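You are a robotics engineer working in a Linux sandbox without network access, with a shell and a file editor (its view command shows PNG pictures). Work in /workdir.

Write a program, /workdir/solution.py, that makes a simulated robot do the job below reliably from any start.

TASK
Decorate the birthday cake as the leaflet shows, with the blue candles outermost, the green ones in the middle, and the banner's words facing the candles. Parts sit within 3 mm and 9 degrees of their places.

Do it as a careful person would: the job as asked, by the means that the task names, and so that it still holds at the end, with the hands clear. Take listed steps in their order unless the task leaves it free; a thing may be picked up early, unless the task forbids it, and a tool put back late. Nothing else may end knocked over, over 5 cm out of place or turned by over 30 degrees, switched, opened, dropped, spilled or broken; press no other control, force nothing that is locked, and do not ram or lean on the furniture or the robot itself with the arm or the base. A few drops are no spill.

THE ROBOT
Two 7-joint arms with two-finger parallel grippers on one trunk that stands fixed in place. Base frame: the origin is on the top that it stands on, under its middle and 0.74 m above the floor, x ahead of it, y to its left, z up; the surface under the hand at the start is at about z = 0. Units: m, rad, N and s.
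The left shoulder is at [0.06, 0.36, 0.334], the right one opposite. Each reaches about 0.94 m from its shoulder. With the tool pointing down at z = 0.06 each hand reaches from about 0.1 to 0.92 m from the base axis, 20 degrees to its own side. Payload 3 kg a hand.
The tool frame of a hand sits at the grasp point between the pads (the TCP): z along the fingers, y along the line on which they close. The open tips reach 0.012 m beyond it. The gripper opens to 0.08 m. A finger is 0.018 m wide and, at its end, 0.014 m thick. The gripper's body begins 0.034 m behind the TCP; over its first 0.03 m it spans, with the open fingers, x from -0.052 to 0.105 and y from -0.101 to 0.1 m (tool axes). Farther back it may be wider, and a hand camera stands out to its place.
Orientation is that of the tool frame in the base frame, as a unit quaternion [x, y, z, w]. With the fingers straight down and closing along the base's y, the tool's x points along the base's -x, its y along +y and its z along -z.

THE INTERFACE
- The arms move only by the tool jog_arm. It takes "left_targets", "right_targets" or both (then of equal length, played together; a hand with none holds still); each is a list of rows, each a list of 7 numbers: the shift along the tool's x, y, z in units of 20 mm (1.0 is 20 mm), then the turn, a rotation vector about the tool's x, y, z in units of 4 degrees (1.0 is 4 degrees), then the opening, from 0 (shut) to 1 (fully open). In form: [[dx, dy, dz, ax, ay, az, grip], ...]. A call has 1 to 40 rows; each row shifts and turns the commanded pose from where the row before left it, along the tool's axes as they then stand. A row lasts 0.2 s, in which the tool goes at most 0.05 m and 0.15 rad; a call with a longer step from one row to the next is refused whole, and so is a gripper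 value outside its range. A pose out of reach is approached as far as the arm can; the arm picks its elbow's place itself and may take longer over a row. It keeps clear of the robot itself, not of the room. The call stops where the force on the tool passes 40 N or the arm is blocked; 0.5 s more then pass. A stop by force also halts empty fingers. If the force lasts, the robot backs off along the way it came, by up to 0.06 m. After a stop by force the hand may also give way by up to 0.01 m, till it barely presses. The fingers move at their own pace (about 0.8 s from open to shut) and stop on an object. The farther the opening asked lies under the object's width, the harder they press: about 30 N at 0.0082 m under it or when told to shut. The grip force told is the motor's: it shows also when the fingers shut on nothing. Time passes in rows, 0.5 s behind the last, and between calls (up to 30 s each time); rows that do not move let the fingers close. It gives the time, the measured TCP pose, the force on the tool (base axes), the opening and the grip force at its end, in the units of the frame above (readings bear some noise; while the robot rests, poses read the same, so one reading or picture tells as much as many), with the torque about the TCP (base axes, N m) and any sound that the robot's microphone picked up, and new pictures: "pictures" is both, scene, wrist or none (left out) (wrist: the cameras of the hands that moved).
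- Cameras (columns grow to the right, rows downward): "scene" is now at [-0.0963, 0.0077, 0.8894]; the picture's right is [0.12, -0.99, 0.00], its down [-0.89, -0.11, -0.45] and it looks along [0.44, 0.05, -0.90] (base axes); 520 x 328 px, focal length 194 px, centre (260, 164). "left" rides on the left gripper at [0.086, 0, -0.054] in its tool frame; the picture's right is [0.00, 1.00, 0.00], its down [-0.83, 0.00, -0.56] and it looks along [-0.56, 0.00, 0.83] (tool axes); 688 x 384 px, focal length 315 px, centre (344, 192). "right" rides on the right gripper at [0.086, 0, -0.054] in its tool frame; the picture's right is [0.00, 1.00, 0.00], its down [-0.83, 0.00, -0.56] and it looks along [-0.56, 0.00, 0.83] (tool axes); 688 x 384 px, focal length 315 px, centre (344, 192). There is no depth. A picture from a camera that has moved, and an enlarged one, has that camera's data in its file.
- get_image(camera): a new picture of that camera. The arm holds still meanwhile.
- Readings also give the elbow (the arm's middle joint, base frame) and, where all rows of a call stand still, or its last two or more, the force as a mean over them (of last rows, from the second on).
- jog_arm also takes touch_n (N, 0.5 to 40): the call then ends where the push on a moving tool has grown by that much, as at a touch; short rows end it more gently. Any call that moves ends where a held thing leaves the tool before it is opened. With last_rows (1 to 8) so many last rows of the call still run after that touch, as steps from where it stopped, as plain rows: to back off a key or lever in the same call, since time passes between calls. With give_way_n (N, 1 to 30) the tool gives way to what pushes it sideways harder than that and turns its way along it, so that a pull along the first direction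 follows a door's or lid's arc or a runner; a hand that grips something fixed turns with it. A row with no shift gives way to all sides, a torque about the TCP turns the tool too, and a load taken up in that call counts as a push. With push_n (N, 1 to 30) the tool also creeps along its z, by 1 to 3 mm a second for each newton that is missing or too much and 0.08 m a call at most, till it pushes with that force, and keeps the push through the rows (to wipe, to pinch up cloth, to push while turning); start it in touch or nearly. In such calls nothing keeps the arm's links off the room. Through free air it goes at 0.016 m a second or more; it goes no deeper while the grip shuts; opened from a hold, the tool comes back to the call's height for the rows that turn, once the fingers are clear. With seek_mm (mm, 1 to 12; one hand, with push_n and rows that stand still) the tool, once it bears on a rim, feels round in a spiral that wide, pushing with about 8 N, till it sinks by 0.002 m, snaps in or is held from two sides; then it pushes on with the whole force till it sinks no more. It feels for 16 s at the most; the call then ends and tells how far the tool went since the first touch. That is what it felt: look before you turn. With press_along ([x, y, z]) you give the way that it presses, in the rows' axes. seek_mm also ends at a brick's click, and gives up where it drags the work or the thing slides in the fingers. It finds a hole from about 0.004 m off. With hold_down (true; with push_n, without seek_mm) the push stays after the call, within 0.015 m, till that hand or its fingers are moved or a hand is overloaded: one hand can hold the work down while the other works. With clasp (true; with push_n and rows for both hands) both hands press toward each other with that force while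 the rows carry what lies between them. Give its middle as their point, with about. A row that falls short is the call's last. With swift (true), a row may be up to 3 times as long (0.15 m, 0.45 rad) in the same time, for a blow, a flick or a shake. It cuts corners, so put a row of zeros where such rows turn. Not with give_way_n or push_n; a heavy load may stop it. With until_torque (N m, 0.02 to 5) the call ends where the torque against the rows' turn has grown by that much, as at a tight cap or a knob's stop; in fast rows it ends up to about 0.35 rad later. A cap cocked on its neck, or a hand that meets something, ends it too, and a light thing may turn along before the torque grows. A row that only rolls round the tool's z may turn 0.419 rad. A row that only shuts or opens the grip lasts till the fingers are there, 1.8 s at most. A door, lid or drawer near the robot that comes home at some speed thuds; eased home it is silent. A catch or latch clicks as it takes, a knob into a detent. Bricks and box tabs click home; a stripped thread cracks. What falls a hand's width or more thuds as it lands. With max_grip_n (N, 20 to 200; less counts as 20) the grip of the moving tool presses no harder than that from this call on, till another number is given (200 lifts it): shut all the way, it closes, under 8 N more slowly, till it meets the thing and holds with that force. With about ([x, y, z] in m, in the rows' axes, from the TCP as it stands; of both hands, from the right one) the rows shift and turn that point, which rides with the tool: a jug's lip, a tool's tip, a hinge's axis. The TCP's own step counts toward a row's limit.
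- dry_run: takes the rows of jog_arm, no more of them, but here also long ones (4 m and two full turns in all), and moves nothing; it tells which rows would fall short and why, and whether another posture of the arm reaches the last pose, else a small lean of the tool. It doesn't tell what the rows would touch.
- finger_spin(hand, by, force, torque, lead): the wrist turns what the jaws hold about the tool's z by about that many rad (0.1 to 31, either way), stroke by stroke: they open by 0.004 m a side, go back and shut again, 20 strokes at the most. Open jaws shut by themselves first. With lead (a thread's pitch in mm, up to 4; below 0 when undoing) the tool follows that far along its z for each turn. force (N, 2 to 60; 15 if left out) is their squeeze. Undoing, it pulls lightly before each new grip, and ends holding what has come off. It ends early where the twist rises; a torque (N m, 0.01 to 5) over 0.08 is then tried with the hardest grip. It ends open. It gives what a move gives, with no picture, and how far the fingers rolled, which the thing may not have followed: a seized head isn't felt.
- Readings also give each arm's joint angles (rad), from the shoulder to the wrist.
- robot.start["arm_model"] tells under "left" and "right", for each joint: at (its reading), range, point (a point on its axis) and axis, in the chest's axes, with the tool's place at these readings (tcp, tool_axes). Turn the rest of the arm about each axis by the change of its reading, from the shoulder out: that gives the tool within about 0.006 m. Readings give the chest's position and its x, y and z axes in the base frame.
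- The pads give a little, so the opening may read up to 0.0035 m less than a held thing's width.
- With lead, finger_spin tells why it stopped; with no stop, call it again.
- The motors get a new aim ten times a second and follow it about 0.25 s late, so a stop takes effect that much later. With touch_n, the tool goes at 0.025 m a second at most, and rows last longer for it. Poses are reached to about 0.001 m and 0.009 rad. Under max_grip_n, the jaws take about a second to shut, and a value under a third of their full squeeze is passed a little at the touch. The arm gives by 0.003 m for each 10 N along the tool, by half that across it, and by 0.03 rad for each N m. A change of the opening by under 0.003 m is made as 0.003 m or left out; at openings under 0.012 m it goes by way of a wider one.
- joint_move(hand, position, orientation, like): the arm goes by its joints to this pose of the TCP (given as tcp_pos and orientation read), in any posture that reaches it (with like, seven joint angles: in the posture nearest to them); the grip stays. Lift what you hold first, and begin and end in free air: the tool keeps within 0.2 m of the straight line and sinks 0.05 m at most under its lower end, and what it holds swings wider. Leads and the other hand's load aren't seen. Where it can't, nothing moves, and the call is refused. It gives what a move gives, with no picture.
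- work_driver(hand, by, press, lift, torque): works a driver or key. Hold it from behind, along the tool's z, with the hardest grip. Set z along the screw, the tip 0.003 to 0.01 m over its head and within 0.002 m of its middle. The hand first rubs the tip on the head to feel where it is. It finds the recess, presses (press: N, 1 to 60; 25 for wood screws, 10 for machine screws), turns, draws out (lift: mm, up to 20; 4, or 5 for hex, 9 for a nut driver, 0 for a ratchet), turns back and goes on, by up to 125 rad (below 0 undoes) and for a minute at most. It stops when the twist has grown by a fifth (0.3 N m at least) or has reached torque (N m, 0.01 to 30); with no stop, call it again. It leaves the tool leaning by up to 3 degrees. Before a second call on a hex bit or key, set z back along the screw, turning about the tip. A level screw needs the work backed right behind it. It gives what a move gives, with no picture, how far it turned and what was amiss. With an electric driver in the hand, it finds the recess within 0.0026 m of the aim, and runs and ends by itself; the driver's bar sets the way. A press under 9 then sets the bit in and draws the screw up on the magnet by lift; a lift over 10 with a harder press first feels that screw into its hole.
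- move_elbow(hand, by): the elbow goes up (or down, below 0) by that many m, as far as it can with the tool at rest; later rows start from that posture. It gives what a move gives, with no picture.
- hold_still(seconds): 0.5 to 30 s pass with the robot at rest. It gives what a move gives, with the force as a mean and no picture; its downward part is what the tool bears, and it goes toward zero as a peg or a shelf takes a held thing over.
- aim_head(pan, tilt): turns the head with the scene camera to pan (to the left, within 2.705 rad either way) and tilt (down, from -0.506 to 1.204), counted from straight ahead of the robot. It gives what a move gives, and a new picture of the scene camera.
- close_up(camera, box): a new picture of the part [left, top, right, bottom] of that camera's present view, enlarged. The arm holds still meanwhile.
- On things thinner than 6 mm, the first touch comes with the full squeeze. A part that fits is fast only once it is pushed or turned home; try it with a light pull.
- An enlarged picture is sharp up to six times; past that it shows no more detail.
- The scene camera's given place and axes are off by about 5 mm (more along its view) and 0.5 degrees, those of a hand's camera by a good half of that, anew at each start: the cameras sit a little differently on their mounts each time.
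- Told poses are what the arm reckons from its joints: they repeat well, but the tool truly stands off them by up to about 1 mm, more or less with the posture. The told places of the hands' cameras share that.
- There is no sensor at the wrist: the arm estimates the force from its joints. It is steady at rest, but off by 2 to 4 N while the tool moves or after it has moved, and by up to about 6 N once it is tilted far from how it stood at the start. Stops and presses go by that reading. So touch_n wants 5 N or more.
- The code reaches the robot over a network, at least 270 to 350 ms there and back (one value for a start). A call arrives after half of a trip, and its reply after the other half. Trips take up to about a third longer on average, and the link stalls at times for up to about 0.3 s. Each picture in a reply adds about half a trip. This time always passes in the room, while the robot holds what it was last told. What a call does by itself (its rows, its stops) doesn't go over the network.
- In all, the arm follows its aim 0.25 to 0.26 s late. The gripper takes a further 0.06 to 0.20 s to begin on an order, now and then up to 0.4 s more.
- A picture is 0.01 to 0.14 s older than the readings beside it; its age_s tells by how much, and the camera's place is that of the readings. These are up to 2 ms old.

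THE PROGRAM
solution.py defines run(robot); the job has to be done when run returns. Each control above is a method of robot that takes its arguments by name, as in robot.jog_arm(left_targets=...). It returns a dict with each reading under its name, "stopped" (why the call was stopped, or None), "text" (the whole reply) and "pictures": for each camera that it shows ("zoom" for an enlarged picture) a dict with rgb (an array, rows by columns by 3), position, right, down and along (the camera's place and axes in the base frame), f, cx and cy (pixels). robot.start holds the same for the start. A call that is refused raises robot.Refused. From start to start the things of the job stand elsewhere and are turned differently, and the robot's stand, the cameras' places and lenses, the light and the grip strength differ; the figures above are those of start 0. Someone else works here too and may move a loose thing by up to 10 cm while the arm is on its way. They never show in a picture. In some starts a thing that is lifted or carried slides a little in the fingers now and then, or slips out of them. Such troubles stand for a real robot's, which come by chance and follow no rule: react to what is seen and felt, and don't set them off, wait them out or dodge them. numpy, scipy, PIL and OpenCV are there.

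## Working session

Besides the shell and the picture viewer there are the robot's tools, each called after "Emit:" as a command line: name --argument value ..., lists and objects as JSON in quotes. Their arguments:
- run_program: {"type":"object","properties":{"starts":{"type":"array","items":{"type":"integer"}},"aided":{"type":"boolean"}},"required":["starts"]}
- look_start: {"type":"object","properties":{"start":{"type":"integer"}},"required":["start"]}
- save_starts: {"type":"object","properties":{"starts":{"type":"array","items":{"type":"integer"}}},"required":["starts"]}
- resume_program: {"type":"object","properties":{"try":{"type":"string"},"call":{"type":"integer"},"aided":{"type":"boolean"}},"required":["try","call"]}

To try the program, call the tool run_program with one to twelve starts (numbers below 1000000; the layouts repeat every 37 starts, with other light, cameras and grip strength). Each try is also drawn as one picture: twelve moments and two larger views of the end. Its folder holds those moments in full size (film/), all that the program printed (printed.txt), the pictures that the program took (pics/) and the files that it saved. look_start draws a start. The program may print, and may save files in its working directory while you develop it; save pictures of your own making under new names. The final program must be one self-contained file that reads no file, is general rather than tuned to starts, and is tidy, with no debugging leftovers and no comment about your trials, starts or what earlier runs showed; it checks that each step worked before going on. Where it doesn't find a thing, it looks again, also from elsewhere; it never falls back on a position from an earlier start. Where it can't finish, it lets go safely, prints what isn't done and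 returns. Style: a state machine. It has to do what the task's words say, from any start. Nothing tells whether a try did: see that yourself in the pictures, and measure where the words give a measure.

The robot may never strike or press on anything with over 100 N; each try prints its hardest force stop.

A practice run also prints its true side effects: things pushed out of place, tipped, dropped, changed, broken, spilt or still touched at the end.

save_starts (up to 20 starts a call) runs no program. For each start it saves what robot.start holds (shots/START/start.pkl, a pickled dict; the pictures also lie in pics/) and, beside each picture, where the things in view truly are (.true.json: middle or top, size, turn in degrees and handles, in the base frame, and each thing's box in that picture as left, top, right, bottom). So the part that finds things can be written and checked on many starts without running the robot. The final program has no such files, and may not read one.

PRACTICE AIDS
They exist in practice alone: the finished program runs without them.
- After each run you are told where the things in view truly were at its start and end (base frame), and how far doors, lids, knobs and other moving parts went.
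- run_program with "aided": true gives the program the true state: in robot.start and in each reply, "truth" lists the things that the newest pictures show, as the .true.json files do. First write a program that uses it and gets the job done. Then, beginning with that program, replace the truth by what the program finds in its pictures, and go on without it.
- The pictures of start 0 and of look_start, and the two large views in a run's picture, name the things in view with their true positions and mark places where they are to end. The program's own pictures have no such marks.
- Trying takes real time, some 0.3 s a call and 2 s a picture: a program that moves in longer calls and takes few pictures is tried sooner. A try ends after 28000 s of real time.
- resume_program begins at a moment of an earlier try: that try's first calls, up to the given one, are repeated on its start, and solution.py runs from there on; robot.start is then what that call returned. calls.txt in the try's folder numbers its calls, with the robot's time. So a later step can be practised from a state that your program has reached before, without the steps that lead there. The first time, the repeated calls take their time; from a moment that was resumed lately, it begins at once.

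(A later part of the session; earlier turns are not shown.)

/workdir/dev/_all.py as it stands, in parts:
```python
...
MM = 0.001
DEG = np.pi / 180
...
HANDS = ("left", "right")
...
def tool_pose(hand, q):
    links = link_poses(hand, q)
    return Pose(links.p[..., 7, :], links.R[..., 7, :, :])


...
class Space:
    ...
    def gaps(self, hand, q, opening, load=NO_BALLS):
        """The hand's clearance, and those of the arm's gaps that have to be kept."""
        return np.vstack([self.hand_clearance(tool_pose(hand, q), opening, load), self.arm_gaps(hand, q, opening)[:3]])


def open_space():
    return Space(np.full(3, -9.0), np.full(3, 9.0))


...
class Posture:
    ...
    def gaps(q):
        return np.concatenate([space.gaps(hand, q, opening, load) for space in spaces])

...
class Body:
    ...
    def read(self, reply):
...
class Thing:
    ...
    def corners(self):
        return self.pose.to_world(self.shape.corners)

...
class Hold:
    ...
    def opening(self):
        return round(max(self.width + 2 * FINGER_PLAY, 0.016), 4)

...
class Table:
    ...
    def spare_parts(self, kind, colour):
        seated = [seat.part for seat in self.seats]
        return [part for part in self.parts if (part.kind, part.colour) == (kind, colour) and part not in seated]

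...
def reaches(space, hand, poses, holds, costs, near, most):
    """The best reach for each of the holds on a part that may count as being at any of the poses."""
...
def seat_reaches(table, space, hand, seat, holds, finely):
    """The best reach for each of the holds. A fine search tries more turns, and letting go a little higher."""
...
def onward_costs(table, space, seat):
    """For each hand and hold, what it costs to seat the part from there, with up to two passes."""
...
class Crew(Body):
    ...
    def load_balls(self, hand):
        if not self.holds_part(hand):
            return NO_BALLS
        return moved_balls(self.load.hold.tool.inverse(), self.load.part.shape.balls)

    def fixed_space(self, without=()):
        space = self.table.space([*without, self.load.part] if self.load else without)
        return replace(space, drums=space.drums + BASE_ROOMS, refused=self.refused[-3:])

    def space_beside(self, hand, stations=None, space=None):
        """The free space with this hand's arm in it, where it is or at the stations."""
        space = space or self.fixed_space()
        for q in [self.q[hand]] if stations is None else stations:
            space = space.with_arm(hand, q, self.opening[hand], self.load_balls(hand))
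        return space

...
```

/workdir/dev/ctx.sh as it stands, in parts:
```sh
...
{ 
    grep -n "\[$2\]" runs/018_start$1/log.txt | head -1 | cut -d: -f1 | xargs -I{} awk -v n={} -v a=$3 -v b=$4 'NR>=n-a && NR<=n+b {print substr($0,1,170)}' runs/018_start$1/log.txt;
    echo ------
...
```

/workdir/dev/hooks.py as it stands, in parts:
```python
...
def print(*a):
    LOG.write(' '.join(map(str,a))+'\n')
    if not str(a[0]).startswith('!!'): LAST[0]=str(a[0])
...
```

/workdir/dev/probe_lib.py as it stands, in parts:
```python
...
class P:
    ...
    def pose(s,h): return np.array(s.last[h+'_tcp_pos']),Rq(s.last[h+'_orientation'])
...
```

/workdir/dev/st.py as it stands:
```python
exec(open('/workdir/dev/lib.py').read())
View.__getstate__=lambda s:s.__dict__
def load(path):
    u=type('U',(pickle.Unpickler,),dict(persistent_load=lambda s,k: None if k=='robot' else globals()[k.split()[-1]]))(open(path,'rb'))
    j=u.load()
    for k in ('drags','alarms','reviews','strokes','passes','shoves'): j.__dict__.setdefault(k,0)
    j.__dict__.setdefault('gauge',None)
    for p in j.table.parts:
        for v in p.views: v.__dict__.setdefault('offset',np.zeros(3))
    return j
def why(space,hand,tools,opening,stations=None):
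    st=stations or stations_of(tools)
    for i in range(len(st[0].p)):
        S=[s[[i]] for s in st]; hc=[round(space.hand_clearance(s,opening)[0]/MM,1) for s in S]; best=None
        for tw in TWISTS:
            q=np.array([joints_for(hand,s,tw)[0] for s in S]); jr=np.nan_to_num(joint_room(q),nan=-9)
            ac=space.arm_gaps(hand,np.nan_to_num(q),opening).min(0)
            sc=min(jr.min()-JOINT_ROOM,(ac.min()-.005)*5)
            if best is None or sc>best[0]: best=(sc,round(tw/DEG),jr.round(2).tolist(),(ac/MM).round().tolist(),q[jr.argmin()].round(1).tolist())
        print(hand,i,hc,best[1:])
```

```bash
cd /workdir; cat dev/ctx.sh; sed -i 's/018_start/${R:-023}_start/' dev/ctx.sh; grep -n "MOVED\|SOUND\|REFUSED" runs/023_start*/log.txt | cut -c1-170 | head -40; awk '/== choose call=7[0-9][0-9]/{f=1} f' runs/023_start92/log.txt | head -60 | cut -c1-170
```

```text
ctx () 
{ 
    grep -n "\[$2\]" runs/018_start$1/log.txt | head -1 | cut -d: -f1 | xargs -I{} awk -v n={} -v a=$3 -v b=$4 'NR>=n-a && NR<=n+b {print substr($0,1,170)}' runs/018_start$1/log.txt;
    echo ------
}
runs/023_start75/log.txt:219:    REFUSED joint_move it found no way there; nothing moved [0.395, -0.36, 0.072, 2.884, -0.134, 1.461, -3.363] from {'left': [-0.248, -0.246
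runs/023_start75/log.txt:252:    REFUSED joint_move it found no way there; nothing moved [0.016, -0.14, 0.2, 2.788, -0.121, 1.447, -2.966] from {'left': [0.258, 0.147, 0.
runs/023_start77/log.txt:41:    REFUSED joint_move it found no way there; nothing moved [0.224, 0.404, 0.018, 2.327, 1.656, 1.537, -1.69] from {'left': [-0.187, 0.138, -0
runs/023_start77/log.txt:161:    REFUSED joint_move it found no way there; nothing moved [-0.486, 0.491, 0.928, 2.338, 1.732, 1.221, 1.622] from {'left': [-0.305, 0.367, 
runs/023_start77/log.txt:642:    REFUSED joint_move it found no way there; nothing moved [0.011, 0.308, 0.867, 2.2, 0.144, 0.918, -2.118] from {'left': [-0.164, 0.14, 0.0
runs/023_start77/log.txt:932:    REFUSED joint_move it found no way there; nothing moved [-0.094, -1.057, 0.086, 2.345, -0.245, 1.452, -0.783] from {'left': [0.115, 0.26,
runs/023_start77/log.txt:934:    REFUSED joint_move it found no way there; nothing moved [-0.094, -1.057, 0.086, 2.345, -0.245, 1.452, -0.783] from {'left': [0.115, 0.26,
runs/023_start78/log.txt:486:    REFUSED joint_move it found no way there; nothing moved [0.806, -0.082, -1.368, 2.66, 0.349, 1.482, -1.785] from {'left': [0.571, 0.778, 
runs/023_start78/log.txt:487:    REFUSED joint_move it found no way there; nothing moved [0.659, -0.133, -0.751, 2.555, 0.26, 1.509, -2.462] from {'left': [0.571, 0.778, 
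runs/023_start78/log.txt:488:    REFUSED joint_move it found no way there; nothing moved [0.586, -0.158, -0.442, 2.503, 0.215, 1.522, -2.8] from {'left': [0.571, 0.778, 0
runs/023_start78/log.txt:489:    REFUSED joint_move it found no way there; nothing moved [0.55, -0.17, -0.287, 2.476, 0.193, 1.529, -2.969] from {'left': [0.571, 0.778, 0
runs/023_start78/log.txt:544:    REFUSED joint_move it found no way there; nothing moved [1.048, -0.334, -0.871, 2.477, 0.334, 1.63, -3.169] from {'left': [0.529, 0.752, 
runs/023_start78/log.txt:545:    REFUSED joint_move it found no way there; nothing moved [0.797, -0.4, -0.849, 2.311, -0.151, 1.502, -1.123] from {'left': [0.529, 0.752, 
runs/023_start78/log.txt:547:    REFUSED joint_move it found no way there; nothing moved [0.797, -0.4, -0.849, 2.311, -0.151, 1.502, -1.123] from {'left': [0.529, 0.752, 
runs/023_start78/log.txt:549:    REFUSED joint_move it found no way there; nothing moved [0.797, -0.4, -0.849, 2.311, -0.151, 1.502, -1.123] from {'left': [0.529, 0.752, 
runs/023_start78/log.txt:551:    REFUSED joint_move it found no way there; nothing moved [0.913, -0.333, -1.344, 2.42, 0.251, 1.578, -3.161] from {'left': [0.529, 0.752, 
runs/023_start78/log.txt:552:    REFUSED joint_move it found no way there; nothing moved [0.764, -0.266, -1.078, 2.27, 0.109, 1.589, -2.251] from {'left': [0.529, 0.752, 
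runs/023_start78/log.txt:554:    REFUSED joint_move it found no way there; nothing moved [0.764, -0.266, -1.078, 2.27, 0.109, 1.589, -2.251] from {'left': [0.529, 0.752, 
runs/023_start78/log.txt:556:    REFUSED joint_move it found no way there; nothing moved [0.764, -0.266, -1.078, 2.27, 0.109, 1.589, -2.251] from {'left': [0.529, 0.752, 
runs/023_start78/log.txt:558:    REFUSED joint_move it found no way there; nothing moved [0.794, -0.258, -0.964, 2.42, 0.052, 1.292, -1.775] from {'left': [0.529, 0.752, 
runs/023_start78/log.txt:560:    REFUSED joint_move it found no way there; nothing moved [0.794, -0.258, -0.964, 2.42, 0.052, 1.292, -1.775] from {'left': [0.529, 0.752, 
runs/023_start78/log.txt:562:    REFUSED joint_move it found no way there; nothing moved [0.794, -0.258, -0.964, 2.42, 0.052, 1.292, -1.775] from {'left': [0.529, 0.752, 
runs/023_start78/log.txt:564:    REFUSED joint_move it found no way there; nothing moved [0.794, -0.258, -0.964, 2.42, 0.052, 1.292, -1.775] from {'left': [0.529, 0.752, 
runs/023_start78/log.txt:568:    REFUSED joint_move it found no way there; nothing moved [0.799, -0.067, -0.673, 2.49, 0.276, 1.011, -2.449] from {'left': [0.529, 0.752, 
runs/023_start78/log.txt:570:    REFUSED joint_move it found no way there; nothing moved [0.799, -0.067, -0.673, 2.49, 0.276, 1.011, -2.449] from {'left': [0.529, 0.752, 
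runs/023_start78/log.txt:572:    REFUSED joint_move it found no way there; nothing moved [0.799, -0.067, -0.673, 2.49, 0.276, 1.011, -2.449] from {'left': [0.529, 0.752, 
runs/023_start78/log.txt:574:    REFUSED joint_move it found no way there; nothing moved [0.799, -0.067, -0.673, 2.49, 0.276, 1.011, -2.449] from {'left': [0.529, 0.752, 
runs/023_start78/log.txt:576:    REFUSED joint_move it found no way there; nothing moved [0.916, 0.038, -0.688, 2.315, 0.307, 1.386, -0.457] from {'left': [0.529, 0.752, 
runs/023_start78/log.txt:578:    REFUSED joint_move it found no way there; nothing moved [0.916, 0.038, -0.688, 2.315, 0.307, 1.386, -0.457] from {'left': [0.529, 0.752, 
runs/023_start78/log.txt:580:    REFUSED joint_move it found no way there; nothing moved [0.916, 0.038, -0.688, 2.315, 0.307, 1.386, -0.457] from {'left': [0.529, 0.752, 
runs/023_start78/log.txt:582:    REFUSED joint_move it found no way there; nothing moved [0.916, 0.038, -0.688, 2.315, 0.307, 1.386, -0.457] from {'left': [0.529, 0.752, 
runs/023_start82/log.txt:58:    REFUSED joint_move it found no way there; nothing moved [0.648, -0.166, 0.014, 2.63, -0.014, 1.089, -3.023] from {'left': [-0.632, -0.63, 
runs/023_start82/log.txt:95:    REFUSED joint_move it found no way there; nothing moved [0.351, 0.237, 0.35, 2.241, 1.941, 0.668, 1.055] from {'left': [-0.457, -0.339, -0
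runs/023_start82/log.txt:111:    REFUSED joint_move it found no way there; nothing moved [0.386, 0.291, 0.662, 2.167, -0.222, 0.768, 1.748] from {'left': [-0.311, 0.339, 
runs/023_start82/log.txt:744:    REFUSED joint_move it found no way there; nothing moved [0.356, -0.497, 0.171, 2.783, -0.134, 0.986, 0.01] from {'left': [-0.661, -0.304,
runs/023_start84/log.txt:865:    REFUSED joint_move it found no way there; nothing moved [0.115, -0.5, 0.482, 2.745, -0.143, 0.87, 1.33] from {'left': [-0.361, -0.496, 0.
runs/023_start85/log.txt:184:    REFUSED joint_move it found no way there; nothing moved [-0.02, 0.268, -0.004, 2.403, 1.521, 1.404, -2.353] from {'left': [-0.204, 0.449,
runs/023_start86/log.txt:256:    REFUSED joint_move it found no way there; nothing moved [-0.105, 0.539, 0.744, 2.167, 1.649, 0.868, 1.682] from {'left': [-0.307, -0.417,
runs/023_start86/log.txt:656:    REFUSED joint_move it found no way there; nothing moved [-0.59, -0.202, 0.341, 2.899, 0.732, 1.53, -2.894] from {'left': [0.154, 0.538, 0
runs/023_start86/log.txt:848:    REFUSED joint_move it found no way there; nothing moved [-0.036, 0.398, 0.517, 2.19, 1.112, 1.136, 1.509] from {'left': [-0.443, -0.632, 
== choose call=705 t=1557 real=4083 cpu=531 pics=278 seat=the white candle holder at (68.6, -18.4) mm
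== plan call=705 t=1557 real=4094 cpu=536 pics=278 seat=the white candle holder at (68.6, -18.4) mm
== approach call=705 t=1557 real=4106 cpu=540 pics=278 seat=the white candle holder at (68.6, -18.4) mm
  reach right w=70 lean=79 cost=2.3 at=[ 165.5 -637.1   44. ] z=[0.49, 0.28, -0.83]
    [706] move right [ 180.4 -652.4  111.7] dq=0.01 open=80.2 
    [707] move right [ 198.6 -736.2  179.2] dq=0.13 open=80.2 
    [708] move right [ 141.2 -651.3  135.4] dq=0.08 open=80.2 
    [709] jog right n=1 d=[0. 0. 0.] g=80.0 open=80.2 F=[ 1.9 -1.9  0.2] 
  stay wood 20 1.00
  fit#225 refit_board board q=0.95 sup=[0.95] seen=[520] strain=0.8 d=[-1.8  0.2 -0.3] rot=0.0 at=[ 247.2 -619.2   11.7] tilt=0.0
  fit#226 measure_part candle holder q=0.94 sup=[0.93, 0.94] seen=[117, 119] strain=1.3 d=[0.5 0.  0.7] rot=0.2 at=[ 180.5 -637.6   37.5] tilt=109.6
    [712] jog right n=2 d=[-27.7   3.5  41.4] g=80.0 open=80.2 F=[ 0.5 -1.3  1.3] 
  fit#227 measure_part candle holder q=0.94 sup=[0.94, 0.94, 0.94] seen=[117, 117, 119] strain=1.6 d=[ 0.3 -0.   0.9] rot=0.2 at=[ 180.7 -637.6   37.7] tilt=109.7
    [714] jog right n=10 d=[ 0.5  0.8 49.6] g=80.0 open=80.2 F=[ 1.1 -1.5  1.4] 
    [715] jog right n=1 d=[0. 0. 0.] g=0.0 open=7.2 F=[ 0.7 -0.7  1.8] 
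== drag call=715 t=1589 real=4155 cpu=542 pics=281 seat=the white candle holder at (68.6, -18.4) mm
    [716] jog right n=40 d=[ 38.5  99.7 -80. ] g=0.0 open=7.2 F=[ 1.6 -1.3  0.1] 
    [717] jog right n=34 d=[-49.   67.9  85.2] g=0.0 open=7.2 F=[ 1.7 -1.   0.2] stopped in row 32 (right hand): the force on the tool changed by as much as was asked; th
    [718] jog right n=1 d=[0. 0. 0.] g=80.0 open=79.8 F=[ 2.  -0.9 -0.2] 
    [719] jog right n=6 d=[ 44.3  -6.1 -66.3] g=80.0 open=79.8 F=[ 1.4 -1.2 -0.5] 
== choose call=720 t=1612 real=4214 cpu=545 pics=282 seat=the white candle holder at (68.6, -18.4) mm
== search call=720 t=1612 real=4214 cpu=545 pics=282 seat=the white candle holder at (68.6, -18.4) mm
    [721] move right [ 202.7 -773.4  316.5] dq=0.00 open=79.8 
  fit#228 fit_loose candle holder q=0.85 sup=[0.85] seen=[106] strain=1.7 d=[0. 0. 0.] rot=0.0 at=[ 229.2 -588.8   36.9] tilt=109.6
== choose call=723 t=1616 real=4236 cpu=550 pics=284 seat=the white candle holder at (68.6, -18.4) mm
== plan call=723 t=1616 real=4244 cpu=555 pics=284 seat=the white candle holder at (68.6, -18.4) mm
== approach call=723 t=1616 real=4248 cpu=559 pics=284 seat=the white candle holder at (68.6, -18.4) mm
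  reach right w=50 lean=104 cost=2.5 at=[ 236.2 -580.2   43.5] z=[-0.14, -0.05, -0.99]
    [724] move right [ 243.5 -577.8  142.9] dq=0.02 open=79.8 
    [725] jog right n=1 d=[0. 0. 0.] g=60.0 open=59.7 F=[ 1.7 -1.6  1.2] 
  stay wood 19 1.00
  fit#229 refit_board board q=0.93 sup=[0.93] seen=[623] strain=2.0 d=[ 1.9 -3.8 -0.4] rot=1.5 at=[ 249.1 -623.    11.6] tilt=0.0
  fit#230 measure_part candle holder q=0.90 sup=[0.92, 0.88] seen=[110, 124] strain=1.7 d=[ 0.3 -1.1  0.7] rot=0.4 at=[ 229.4 -589.9   37.5] tilt=110.0
    [728] jog right n=2 d=[ 5.4  6.  49. ] g=60.0 open=59.7 F=[ 1.5 -0.3  1.7] 
  fit#231 measure_part candle holder q=0.91 sup=[0.92, 0.93, 0.87] seen=[113, 110, 121] strain=1.7 d=[ 0.3 -0.1  0.8] rot=0.1 at=[ 229.5 -590.3   37.7] tilt=110.1
    [730] jog right n=10 d=[-0.1  0.7 49.7] g=60.0 open=59.7 F=[ 2.4 -0.3  1.5] 
    [731] jog right n=1 d=[0. 0. 0.] g=0.0 open=20.1 F=[ 2.3 -0.3  1.4] 
== drag call=731 t=1645 real=4290 cpu=561 pics=287 seat=the white candle holder at (68.6, -18.4) mm
    [732] jog right n=40 d=[-118.5   11.6  -67.8] g=0.0 open=20.1 F=[ 1.6 -1.8 -0.8] 
    [733] jog right n=34 d=[-49.8  16.2 108.7] g=0.0 open=20.1 F=[ 1.2 -1.2  1.5] 
    [734] jog right n=1 d=[0. 0. 0.] g=60.0 open=60.4 F=[ 1.3 -1.2  1.5] 
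    [735] jog right n=6 d=[ -9.7  -8.7 -78.9] g=60.0 open=60.4 F=[ 1.3 -0.1  0.9] 
    MOVED [737] candle stand [ 248. -619.   26.] -126.0 -> [ 250. -623.   26.] -124.0
  fit#232 fit_loose candle holder q=0.67 sup=[0.67] seen=[123] strain=4.8 d=[0. 0. 0.] rot=0.0 at=[ 191.6 -759.6   18.5] tilt=136.2
== choose call=737 t=1667 real=4346 cpu=567 pics=289 seat=the white candle holder at (68.6, -18.4) mm
== plan call=737 t=1667 real=4359 cpu=572 pics=289 seat=the white candle holder at (68.6, -18.4) mm
== approach call=737 t=1667 real=4366 cpu=576 pics=289 seat=the white candle holder at (68.6, -18.4) mm
  reach right w=24 lean=147 cost=1.3 at=[ 191.8 -754.9   15.8] z=[0.03, 0.18, -0.98]
    [738] move right [ 267.6 -766.9  275.4] dq=0.06 open=60.4 
    [739] move right [ 190.3 -764.   115. ] dq=0.03 open=60.4 
    [740] jog right n=1 d=[0. 0. 0.] g=34.0 open=34.2 F=[ 1.8 -0.5  0.5] 
  fit#233 refit_board board q=0.97 sup=[0.97] seen=[214] strain=0.3 d=[ 0.5 -0.4  0. ] rot=0.1 at=[ 249.5 -623.4   12. ] tilt=0.0
  fit#234 measure_part candle holder q=0.77 sup=[0.77, 0.76] seen=[122, 114] strain=3.5 d=[-1.3 -1.5 -2.1] rot=17.1 at=[ 190.2 -761.3   16.1] tilt=119.3
  fit#235 fit_loose candle holder q=0.93 sup=[0.98, 0.88] seen=[127, 112] strain=1.8 d=[0. 0. 0.] rot=0.0 at=[ 190.6 -760.8   13.9] tilt=111.5
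== plan call=742 t=1687 real=4400 cpu=583 pics=291 seat=the white candle holder at (68.6, -18.4) mm
== approach call=742 t=1687 real=4405 cpu=587 pics=291 seat=the white candle holder at (68.6, -18.4) mm
  reach right w=24 lean=125 cost=0.9 at=[ 193.  -752.6   16.3] z=[0.05, 0.23, -0.97]
    [743] move right [ 190.3 -763.9  114.9] dq=0.06 open=34.2 
    [744] jog right n=1 d=[0. 0. 0.] g=34.0 open=34.2 F=[ 1.6 -0.7  0.4] 
  fit#236 refit_board board q=0.95 sup=[0.95] seen=[239] strain=0.2 d=[ 0.3 -0.2  0. ] rot=0.0 at=[ 249.8 -623.6   12. ] tilt=0.0
```

View /workdir/runs/023_start92/film.png

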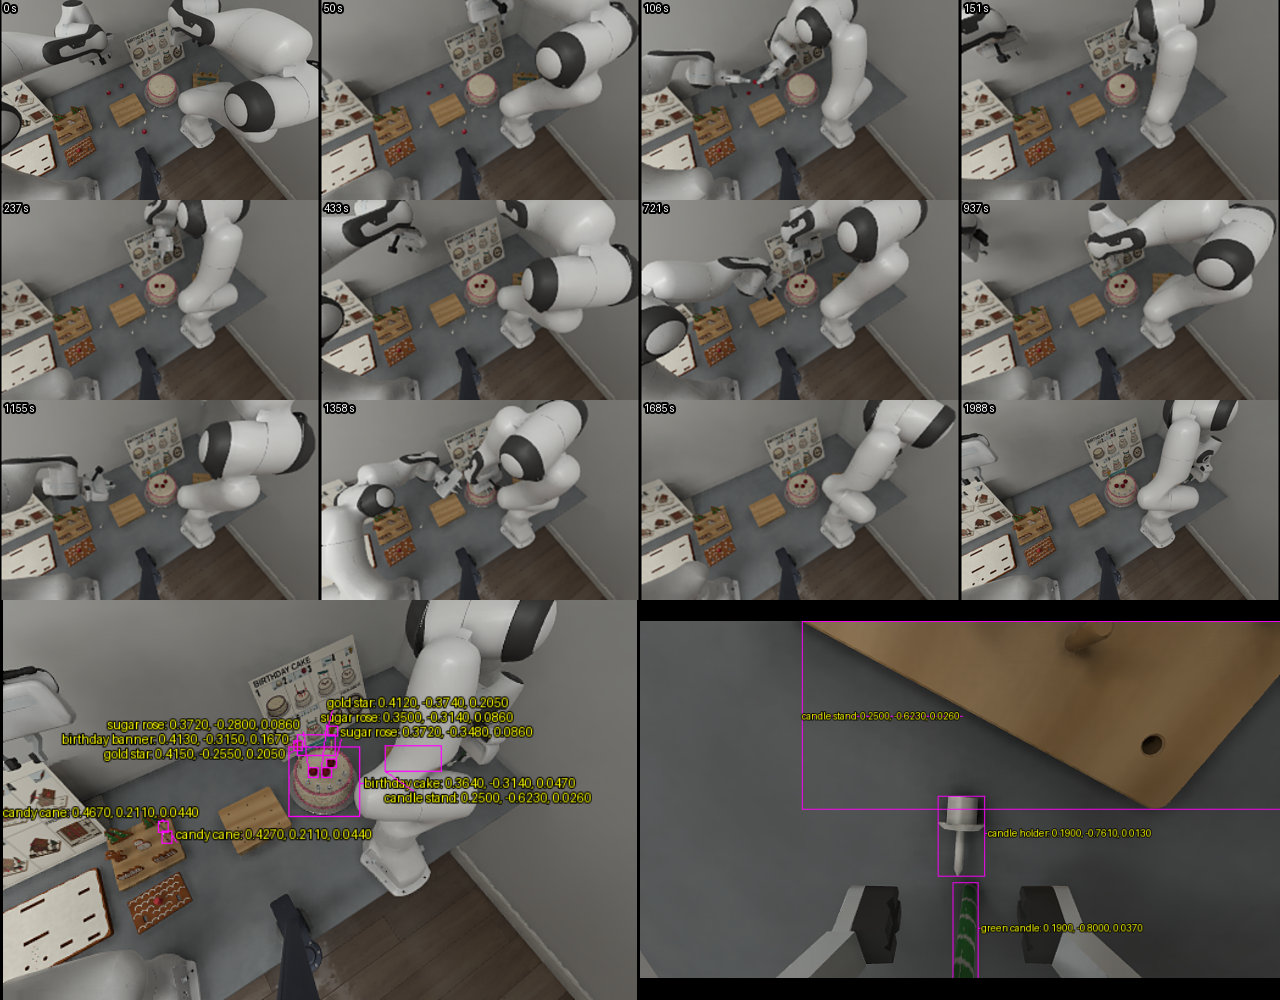

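```bash
cd /workdir; grep -n "fit_loose\|== drag\|== rake\|in place\|no longer\|slipped" runs/023_start92/log.txt | cut -c1-160 | head -60
```

```text
15:  fit#6 fit_loose rose q=0.72 sup=[0.72] seen=[132] strain=0.7 d=[0. 0. 0.] rot=0.0 at=[169.4 -72.4  20.9] tilt=179.8
16:  fit#7 fit_loose candle holder q=0.82 sup=[0.82] seen=[132] strain=1.3 d=[0. 0. 0.] rot=0.0 at=[ 225.8 -111.7   13.1] tilt=110.6
17:  fit#8 fit_loose candle holder q=0.88 sup=[0.88] seen=[137] strain=0.7 d=[0. 0. 0.] rot=0.0 at=[209.3 -16.2  13.2] tilt=111.9
18:  fit#9 fit_loose candle holder q=0.87 sup=[0.87] seen=[140] strain=1.1 d=[0. 0. 0.] rot=0.0 at=[ 270.5 -194.9   13.1] tilt=110.7
19:  fit#10 fit_loose candle holder q=0.92 sup=[0.92] seen=[128] strain=1.0 d=[0. 0. 0.] rot=0.0 at=[344.6 137.6  13.2] tilt=111.9
20:  fit#11 fit_loose candle holder q=0.36 sup=[0.36] seen=[88] strain=2.1 d=[0. 0. 0.] rot=0.0 at=[ 280.4 -216.6    7.1] tilt=65.1
21:  fit#12 fit_loose candle holder q=0.80 sup=[0.8] seen=[57] strain=1.0 d=[0. 0. 0.] rot=0.0 at=[ 187.  -233.3   13. ] tilt=109.6
22:  fit#13 fit_loose candle holder q=0.36 sup=[0.36] seen=[126] strain=2.2 d=[0. 0. 0.] rot=0.0 at=[402.9 470.   12.9] tilt=109.5
23:  fit#14 fit_loose candle holder q=0.34 sup=[0.34] seen=[117] strain=4.5 d=[0. 0. 0.] rot=0.0 at=[271.9 555.8  12.7] tilt=108.9
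24:  fit#15 fit_loose candle holder q=0.20 sup=[0.2] seen=[121] strain=1.8 d=[0. 0. 0.] rot=0.0 at=[254.7 613.1  13.1] tilt=111.3
25:  fit#16 fit_loose candle holder q=0.31 sup=[0.31] seen=[131] strain=3.0 d=[0. 0. 0.] rot=0.0 at=[251.5 637.8   7.7] tilt=68.5
29:  fit#17 fit_loose rose q=0.78 sup=[0.78] seen=[116] strain=1.0 d=[0. 0. 0.] rot=0.0 at=[546.9  16.6  20.8] tilt=172.0
30:  fit#18 fit_loose rose q=0.80 sup=[0.8] seen=[114] strain=1.0 d=[0. 0. 0.] rot=0.0 at=[549.3 -81.4  20.5] tilt=143.8
31:  fit#19 fit_loose candle holder q=0.70 sup=[0.7] seen=[103] strain=0.6 d=[0. 0. 0.] rot=0.0 at=[ 174.2 -373.8   12.9] tilt=110.5
78:the red rose at (0, -14) mm is in place
132:the red rose at (-34, 8) mm is in place
188:the red rose at (34, 8) mm is in place
205:== rake call=179 t=334 real=1032 cpu=126 pics=79 seat=the yellow post at (-60, 48) mm
212:  fit#56 fit_loose candle holder q=0.50 sup=[0.5] seen=[77] strain=3.2 d=[0. 0. 0.] rot=0.0 at=[ 181.2 -363.3   13.6] tilt=117.3
220:  fit#58 fit_loose candle holder q=0.88 sup=[0.88] seen=[113] strain=1.4 d=[0. 0. 0.] rot=0.0 at=[ 176.8 -366.8   13. ] tilt=110.2
223:== rake call=195 t=398 real=1291 cpu=165 pics=85 seat=the yellow post at (-60, 48) mm
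241:  fit#62 fit_loose candle holder q=0.87 sup=[0.87] seen=[108] strain=1.5 d=[0. 0. 0.] rot=0.0 at=[ 204.2 -447.6   13. ] tilt=110.9
244:== rake call=213 t=469 real=1543 cpu=200 pics=92 seat=the yellow post at (-60, 48) mm
249:  fit#64 fit_loose candle holder q=0.94 sup=[0.94] seen=[118] strain=2.1 d=[0. 0. 0.] rot=0.0 at=[ 191.6 -451.3   13.3] tilt=111.0
252:== rake call=220 t=517 real=1686 cpu=232 pics=95 seat=the yellow post at (-60, 48) mm
264:  fit#67 fit_loose candle holder q=0.85 sup=[0.85] seen=[117] strain=1.5 d=[0. 0. 0.] rot=0.0 at=[ 131.5 -494.3   13. ] tilt=110.2
267:== rake call=232 t=575 real=1829 cpu=263 pics=100 seat=the yellow post at (-60, 48) mm
279:  fit#70 fit_loose candle holder q=0.85 sup=[0.85] seen=[117] strain=1.9 d=[0. 0. 0.] rot=0.0 at=[ 120.7 -522.1   13.1] tilt=110.9
306:the yellow post at (-60, 48) mm is in place
345:the yellow post at (60, 48) mm is in place
466:the teal banner at (0, 48) mm is in place
506:the yellow star at (-60, 48) mm is in place
546:the yellow star at (60, 48) mm is in place
604:the white candle holder at (-68.6, -18.4) mm is in place
657:the white candle holder at (-50.2, -50.2) mm is in place
713:the white candle holder at (-18.4, -68.6) mm is in place
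766:the white candle holder at (18.4, -68.6) mm is in place
781:== drag call=635 t=1394 real=3725 cpu=483 pics=254 seat=the white candle holder at (50.2, -50.2) mm
785:  fit#209 fit_loose candle holder q=0.95 sup=[0.95] seen=[125] strain=1.2 d=[0. 0. 0.] rot=0.0 at=[234.7 106.1  13.7] tilt=111.2
837:the white candle holder at (50.2, -50.2) mm is in place
856:== drag call=699 t=1538 real=4035 cpu=524 pics=276 seat=the white candle holder at (68.6, -18.4) mm
861:  fit#224 fit_loose candle holder q=0.94 sup=[0.94] seen=[114] strain=1.0 d=[0. 0. 0.] rot=0.0 at=[ 179.9 -637.5   37.3] tilt=109.8
877:== drag call=715 t=1589 real=4155 cpu=542 pics=281 seat=the white candle holder at (68.6, -18.4) mm
885:  fit#228 fit_loose candle holder q=0.85 sup=[0.85] seen=[106] strain=1.7 d=[0. 0. 0.] rot=0.0 at=[ 229.2 -588.8   36.9] tilt=109.6
899:== drag call=731 t=1645 real=4290 cpu=561 pics=287 seat=the white candle holder at (68.6, -18.4) mm
905:  fit#232 fit_loose candle holder q=0.67 sup=[0.67] seen=[123] strain=4.8 d=[0. 0. 0.] rot=0.0 at=[ 191.6 -759.6   18.5] tilt=136.2
915:  fit#235 fit_loose candle holder q=0.93 sup=[0.98, 0.88] seen=[127, 112] strain=1.8 d=[0. 0. 0.] rot=0.0 at=[ 190.6 -760.8   13.9] tilt=111.5
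```

```bash
cd /workdir; ls runs/023_start78/states | tail -5; cat > /tmp/t2.py <<'E'
exec(open('/workdir/dev/st.py').read())
j=load('runs/023_start78/states/0741_choose.pkl'); t=j.table
lean=lambda h: round(np.arctan2(h.tool.z[0],-h.tool.z[2])/DEG)
print(j.crew.refused[-3:])
for n in (14,15):
  seat=t.seats[n]; ch=t.spare_parts(seat.kind,seat.colour); sp=j.crew.fixed_space(ch)
  for hand in HANDS:
    for fine in (0,1):
        print(n,hand,fine,[(round(r.hold.tool.p[2]/MM),lean(r.hold),round(r.cost,1)) for r in seat_reaches(t,sp,hand,seat,seat.kind.holds,fine)])
  on=onward_costs(t,sp,seat); H=seat.kind.holds
  for hand in HANDS: print(hand,[(round(h.tool.p[2]/MM),lean(h),round(c,1)) for h,c in zip(H,on[hand]) if np.isfinite(c)])
  for p in ch:
    for hand in HANDS: print('pick',hand,(p.middle/MM).round(),[(round(r.hold.tool.p[2]/MM),lean(r.hold),round(r.cost,1)) for r in reaches(j.crew.fixed_space([p]),hand,p.pose@p.kind.spins,H,[h.cost for h in H],None,30)])
E
python /tmp/t2.py | cut -c1-700
```

```text
0748_trouble.pkl
0755_choose.pkl
0755_trouble.pkl
0762_choose.pkl
0762_trouble.pkl
[('right', array([ 0.7945, -0.2582, -0.9641,  2.4199,  0.0516,  1.2921, -1.7746])), ('right', array([ 0.7988, -0.0673, -0.6729,  2.4903,  0.2756,  1.0105, -2.4492])), ('right', array([ 0.916 ,  0.0377, -0.6883,  2.3153,  0.307 ,  1.386 , -0.4569]))]
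14 left 0 [(58, 0, np.float64(4.7)), (65, 0, np.float64(5.1))]
14 left 1 [(58, 0, np.float64(3.2)), (65, 0, np.float64(4.0))]
14 right 0 []
14 right 1 [(59, -66, np.float64(3.2))]
left [(58, 0, np.float64(3.8)), (65, 0, np.float64(4.3)), (58, -22, np.float64(10.3)), (64, -22, np.float64(11.3)), (58, 22, np.float64(10.3)), (64, 22, np.float64(11.3)), (57, -45, np.float64(10.3)), (62, -45, np.float64(11.3)), (57, 45, np.float64(10.3)), (62, 45, np.float64(11.3)), (56, -66, np.float64(10.3)), (59, -66, np.float64(11.3)), (56, 66, np.float64(10.3)), (59, 66, np.float64(11.3)), (55, -90, np.float64(10.3)), (55, -90, np.float64(11.3)), (55, 90, np.float64(10.3)), (55, 90, np.float64(11.3))]
right [(22, -90, np.float64(7.3)), (22, -90, np.float64(8.3)), (22, 90, np.float64(7.3)), (22, 90, np.float64(8.3)), (21, -114, np.float64(7.3)), (18, -114, np.float64(8.3)), (21, 114, np.float64(7.3)), (18, 114, np.float64(8.3)), (20, -135, np.float64(7.3)), (15, -135, np.float64(8.3)), (20, 135, np.float64(7.3)), (15, 135, np.float64(8.3)), (19, -158, np.float64(7.3)), (13, -158, np.float64(8.3)), (19, 158, np.float64(7.3)), (13, 158, np.float64(8.3)), (19, -180, np.float64(7.3)), (12, -180, np.float64(8.3))]
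pick left [ 260. -539.   43.] []
pick right [ 260. -539.   43.] [(57, -45, np.float64(0.0)), (56, -66, np.float64(0.2)), (58, 22, np.float64(0.3)), (58, -22, np.float64(0.3)), (57, 45, np.float64(0.7)), (62, -45, np.float64(1.0)), (64, -22, np.float64(1.1)), (64, 22, np.float64(1.1)), (59, -66, np.float64(1.2)), (62, 45, np.float64(1.2))]
pick left [ 216. -534.   43.] []
pick right [ 216. -534.   43.] [(57, 45, np.float64(0.7)), (58, -22, np.float64(0.9)), (58, 22, np.float64(0.9)), (64, 22, np.float64(1.6)), (64, -22, np.float64(1.6)), (62, 45, np.float64(1.8)), (57, -45, np.float64(1.9)), (62, -45, np.float64(2.0)), (59, -66, np.float64(2.6))]
15 left 0 [(64, 22, np.float64(2.8)), (58, 22, np.float64(2.8)), (58, 0, np.float64(3.2)), (58, -22, np.float64(3.8)), (65, 0, np.float64(4.2)), (64, -22, np.float64(4.6)), (24, -45, np.float64(5.0))]
15 left 1 [(58, 22, np.float64(2.1)), (64, 22, np.float64(2.8)), (58, 0, np.float64(3.2)), (58, -22, np.float64(3.8)), (65, 0, np.float64(4.0)), (64, -22, np.float64(4.6)), (24, -45, np.float64(5.0))]
15 right 0 [(56, -66, np.float64(1.6)), (57, 45, np.float64(1.6)), (59, 66, np.float64(1.9)), (62, 45, np.float64(1.9)), (59, -66, np.float64(2.5)), (57, -45, np.float64(2.6)), (62, -45, np.float64(2.9)), (24, -45, np.float64(3.3)), (29, -45, np.float64(3.5)), (55, -90, np.float64(4.2)), (55, -90, np.float64(5.1))]
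15 right 1 [(57, 45, np.float64(1.2)), (56, 66, np.float64(1.4)), (56, -66, np.float64(1.5)), (59, 66, np.float64(1.8)), (62, 45, np.float64(1.8)), (59, -66, np.float64(2.5)), (57, -45, np.float64(2.6)), (62, -45, np.float64(2.8)), (24, -45, np.float64(3.2)), (29, -45, np.float64(3.4)), (55, -90, np.float64(4.2)), (26, 66, np.float64(4.9)), (55, -90, np.float64(5.1))]
left [(58, 0, np.float64(3.2)), (65, 0, np.float64(4.2)), (58, -22, np.float64(3.8)), (64, -22, np.float64(4.6)), (58, 22, np.float64(2.8)), (64, 22, np.float64(2.8)), (57, -45, np.float64(6.3)), (62, -45, np.float64(7.3)), (57, 45, np.float64(6.3)), (62, 45, np.float64(7.3)), (56, -66, np.float64(6.3)), (59, -66, np.float64(7.3)), (56, 66, np.float64(6.3)), (59, 66, np.float64(7.3)), (55, -90, np.float64(6.3)), (55, -90, np.float64(7.3)), (55, 90, np.float64(6.3)), (55, 90, np.float64(7.3)), (24, -45, np.float64(5.0)), (29, -45, np.float64(6.0)), (24, 45, np.float64(5.1)), (29, 45, np.float64(6.0)), (23, -66, np.float64(5.1)), (26, -66, np.float64(6.0)), (23, 66, np.float64(5.1)), (26, 66, 
right [(58, 0, np.float64(8.1)), (65, 0, np.float64(9.0)), (58, -22, np.float64(8.1)), (64, -22, np.float64(9.0)), (58, 22, np.float64(8.1)), (64, 22, np.float64(9.0)), (57, -45, np.float64(2.6)), (62, -45, np.float64(2.9)), (57, 45, np.float64(1.6)), (62, 45, np.float64(1.9)), (56, -66, np.float64(1.6)), (59, -66, np.float64(2.5)), (56, 66, np.float64(8.0)), (59, 66, np.float64(1.9)), (55, -90, np.float64(4.2)), (55, -90, np.float64(5.1)), (55, 90, np.float64(8.0)), (55, 90, np.float64(9.0)), (24, -45, np.float64(3.3)), (29, -45, np.float64(3.5)), (24, 45, np.float64(9.8)), (29, 45, np.float64(10.8)), (23, -66, np.float64(6.3)), (26, -66, np.float64(7.2)), (23, 66, np.float64(6.3)), (26, 66
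pick left [ 222. -474.   43.] []
pick right [ 222. -474.   43.] [(62, -45, np.float64(2.3)), (62, 45, np.float64(2.7))]
pick left [ 254. -598.   43.] []
pick right [ 254. -598.   43.] [(57, -45, np.float64(0.0)), (58, 22, np.float64(0.0)), (58, -22, np.float64(0.0)), (57, 45, np.float64(0.2)), (56, -66, np.float64(0.2)), (58, 0, np.float64(0.9)), (62, -45, np.float64(1.0)), (64, -22, np.float64(1.0)), (64, 22, np.float64(1.0)), (62, 45, np.float64(1.0)), (59, -66, np.float64(1.1)), (65, 0, np.float64(1.8))]
```

```bash
cd /workdir; source dev/ctx.sh; ctx 82 611 12 12; grep -E "^61[0-3] " runs/023_start82/q.txt | cut -c1-330; ls runs/023_start82/states | grep -A1 -B1 trouble
```

```text
------
610 joint_move right [-0.66, -0.302, 0.031, 1.922, 0.209, 1.913, -1.698] [0.415, -0.454, 0.565, 2.78, -0.18, 0.77, 1.726] [0.4312040419254535, -0.44889589505705146, 0.5488048968782602, 2.779172158700759, -0.19411764397244677, 0.7732149023292967, 1.7388389835977751]
611 joint_move left [-0.234, 0.124, 0.447, 1.888, 0.195, 1.485, -1.288] [0.415, -0.456, 0.564, 2.782, -0.178, 0.768, 1.724] [-0.14408798127890332, 0.1165403920453789, 0.3501072663309639, 1.892237058180342, 0.21140441345713196, 1.4813755700534823, -1.2989252840552705]
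612 joint_move left [0.099, 0.33, 0.414, 1.812, 0.202, 1.316, -1.1] [0.415, -0.456, 0.565, 2.78, -0.178, 0.77, 1.724] [0.39838441416724724, 0.5530318459883838, 0.44613897774652855, 1.7425646322860584, 0.22452544695234697, 1.1256399314563221, -0.9117634671966361]
0595_choose.pkl
0612_trouble.pkl
0633_choose.pklawk: fatal: cannot open file `runs/018_start82/log.txt' for reading: No such file or directory
```

```bash
cd /workdir; sed -i 's/018_start/${R:-023}_start/g' dev/ctx.sh; source dev/ctx.sh; ctx 82 611 14 12; cat > /tmp/t2.py <<'E'
exec(open('/workdir/dev/st.py').read())
j=load('runs/023_start82/states/0612_trouble.pkl'); t=j.table; c=j.crew
a=np.array([-0.234, 0.124, 0.447, 1.888, 0.195, 1.485, -1.288]); b=np.array([0.398,0.553,0.446,1.7426,0.2245,1.1256,-0.9118]); s=np.array([0.099, 0.33, 0.414, 1.812, 0.202, 1.316, -1.1])
q=np.vstack([np.linspace(a,b,11),s])
print((tool_pose('left',q).p/MM).round()); print(c.load and c.load.hand, c.opening)
for sp in (c.fixed_space(),c.space_beside('right',space=open_space())):
    print((sp.gaps('left',q,c.opening['left'],c.load_balls('left'))[:3]/MM).round())
print([(l.pose.p/MM,l.pose.yaw/DEG) for l in t.leaflets],t.back_wall,[(b.pose.p/MM,b.shape.corners.max(0)) for b in t.blocks])
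print(c.tool['left'].p,c.tool['left'].R,c.force)
E
python /tmp/t2.py; grep -n "^6[0-9][0-9] " runs/023_start82/calls.txt | head -0; ls runs/023_start82/film
```

```text
  fit#182 measure_part candle q=0.80 sup=[0.81, 0.78] seen=[85, 101] strain=2.4 d=[-1.3  0.3 -0.8] rot=0.7 at=[ 325.1 -417.5   41.8] tilt=1.2
    [602] jog right n=11 d=[ 0.2 -0.5 51.3] g=18.0 open=18.2 F=[ 1.3 -0.9  0.8] 
    [603] jog right n=1 d=[0. 0. 0.] g=0.0 open=7.4 F=[ 1.4 -0.9  0.9] 
    [604] jog right n=8 d=[-31.6  -0.  -73.5] g=0.0 open=7.4 F=[-0.6  0.3 -0.2] 
== carry call=604 t=1317 real=3336 cpu=420 pics=237 seat=the blue candle at (-68.6, -18.4) mm
  fit#183 measure_held candle q=0.69 sup=[0.69] seen=[103] strain=1.4 d=[-1.2  1.  -1.4] rot=1.2 at=[ 323.3 -416.6  120.6] tilt=2.5
== align call=605 t=1317 real=3339 cpu=421 pics=238 seat=the blue candle at (-68.6, -18.4) mm
  reach right w=8 lean=21 cost=0.2 at=[308.  -91.2 152.3] z=[0.28, -0.22, -0.93]
    [606] move left [601.3 150.4 436.8] dq=0.04 open=15.7 
    [607] move left [391.8 541.4 503.1] dq=0.04 open=15.7 
    REFUSED joint_move it found no way there; nothing moved [0.356, -0.497, 0.171, 2.783, -0.134, 0.986, 0.01] from {'left': [-0.661, -0.304, 0.031, 1.923, 0.213, 1.911, 
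    [608] move right [ 362.2 -325.3  191.3] dq=0.01 open=7.4 
    [609] move right [ 356.9 -222.5  245.3] dq=0.01 open=7.4 
    [610] move right [308.  -91.1 232.3] dq=0.02 open=7.4 
    [611] move left [556.2 214.9 334.8] dq=0.10 open=15.7 
    [612] move left [ 447.4 -124.   185.5] dq=0.30 open=15.7 stopped (left hand): the force on the tool passed its limit at 40 N (the readings are from after the stop); t
the left arm was stopped on its way: stopped (left hand): the force on the tool passed its limit at 40 N (the readings are from after the stop); the commanded pose is now
!! TROUBLE
== recover call=612 t=1341 real=3393 cpu=426 pics=238 seat=the blue candle at (-68.6, -18.4) mm
== carry call=612 t=1341 real=3393 cpu=426 pics=238 seat=the blue candle at (-68.6, -18.4) mm
  fit#184 measure_held candle q=0.78 sup=[0.78] seen=[101] strain=0.4 d=[-0.2 -0.1  0.2] rot=0.0 at=[309.4 -92.7 211. ] tilt=0.7
== align call=613 t=1341 real=3396 cpu=426 pics=239 seat=the blue candle at (-68.6, -18.4) mm
  reach right w=8 lean=21 cost=0.7 at=[308.1 -90.9 152.1] z=[0.29, -0.23, -0.93]
    [614] move right [308.1 -90.9 232.1] dq=0.02 open=7.4 
    [615] move left [488.9 -10.6 226.8] dq=0.00 open=15.7 
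    [616] move left [451.1 -32.8 170.3] dq=0.01 open=15.7 
  fit#185 register candle holder q=0.66 sup=[0.75, 0.58] seen=[96, 88] strain=0.9 d=[-0.7  0.4  0.6] rot=0.0 at=[309.4 -91.9  83.7] tilt=0.4
------
[[ 556.  215.  335.]
 [ 558.  181.  322.]
 [ 557.  146.  308.]
 [ 554.  111.  294.]
 [ 547.   76.  280.]
 [ 538.   41.  265.]
 [ 525.    6.  250.]
 [ 510.  -28.  234.]
 [ 492.  -61.  218.]
 [ 471.  -93.  202.]
 [ 448. -124.  185.]
 [ 542.   50.  267.]]
right {'left': 0.0157, 'right': 0.0074}
[[ 29.  27.  28.  31.  24.  21.  24.  30.  37.  40.  25.  21.]
 [ 31.  29.  28.  30.  35.  43.  53.  66.  81. 100. 121.  40.]
 [ 65.  66.  69.  71.  72.  74.  75.  77.  78.  78.  79.  74.]]
[[ 40.  40.  40.  40.  40.  40.  40.  40.  36.  36.  34.  40.]
 [244. 227. 209. 190. 167. 144. 123. 104.  82.  59.  35. 148.]
 [ 65.  66.  69.  71.  72.  74.  75.  77.  78.  78.  79.  74.]]
[(array([ 617.3391, -153.3213,    0.    ]), np.float64(6.002151309444156)), (array([643.2753, 800.9777,   0.    ]), np.float64(0.9521746390856258))] 0.7400000000000001 [(array([ 346.1747, -419.9913,    0.    ]), array([0.095, 0.09 , 0.024])), (array([356.5832, 152.8121,   0.    ]), array([0.095, 0.085, 0.03 ])), (array([450.4382, 489.3929,   0.    ]), array([0.108, 0.108, 0.11 ])), (array([ 449.8336, 1047.4735,    0.    ]), array([0.108, 0.108, 0.11 ])), (array([267.0441, 500.9265,   0.    ]), array([0.056 , 0.0869, 0.035 ])), (array([295.    , 642.4999,   0.    ]), array([0.0485, 0.016 , 0.035 ])), (array([265. , 992.5,   0. ]), array([0.011 , 0.0535, 0.035 ]))]
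[0.5418 0.0495 0.267 ] [[-0.0663  0.9169 -0.3935]
 [ 0.9891  0.0083 -0.1472]
 [-0.1317 -0.399  -0.9075]] {'left': array([-0.6,  1. , -1.5]), 'right': array([ 0.4,  0.3, -0.2])}
00_0s.png
01_52s.png
02_91s.png
03_155s.png
04_218s.png
05_379s.png
06_584s.png
07_851s.png
08_998s.png
09_1244s.png
10_1458s.png
11_1721s.png
```

```bash
cd /workdir; grep -h "leaflet" shots/8/pics/*true.json | head -0; python - <<'E'
import json,glob
for f in glob.glob('shots/8/pics/*scene*.true.json'):
    d=json.load(open(f)); 
    for t in (d if isinstance(d,list) else d.get('things',d)):
        if 'leaflet' in t['name']: print(t)
E
ls runs/023_start82/pics | head -12; python - <<'E'
import cv2,numpy as np
a=cv2.imread('/workdir/runs/023_start82/film/09_1244s.png'); import glob
fs=sorted(glob.glob('/workdir/runs/023_start82/pics/0[01]*_left.png'))[:2]; print(fs,a.shape)
ims=[cv2.resize(a,(688,434))[:384]]+[cv2.imread(f) for f in fs]+[cv2.imread(sorted(glob.glob('/workdir/runs/023_start82/pics/00*_right.png'))[-1])]
cv2.imwrite('/workdir/v/a.png',np.vstack([np.hstack(ims[:2]),np.hstack(ims[2:4])]))
E
```

```text
{'name': 'cake leaflet', 'centre': [0.619, -0.151, 0.133], 'size': [0.42, 0.193, 0.265], 'yaw': -84.0, 'tilt': 0, 'foot_top_z': [0.0, 0.265], 'box': [215, 39, 318, 127]}
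000_left.json
000_left.png
000_right.json
000_right.png
000_scene.json
000_scene.png
006_zoom.json
006_zoom.png
007_zoom.json
007_zoom.png
008_right.json
008_right.png
['/workdir/runs/023_start82/pics/000_left.png', '/workdir/runs/023_start82/pics/014_left.png'] (400, 640, 3)
```

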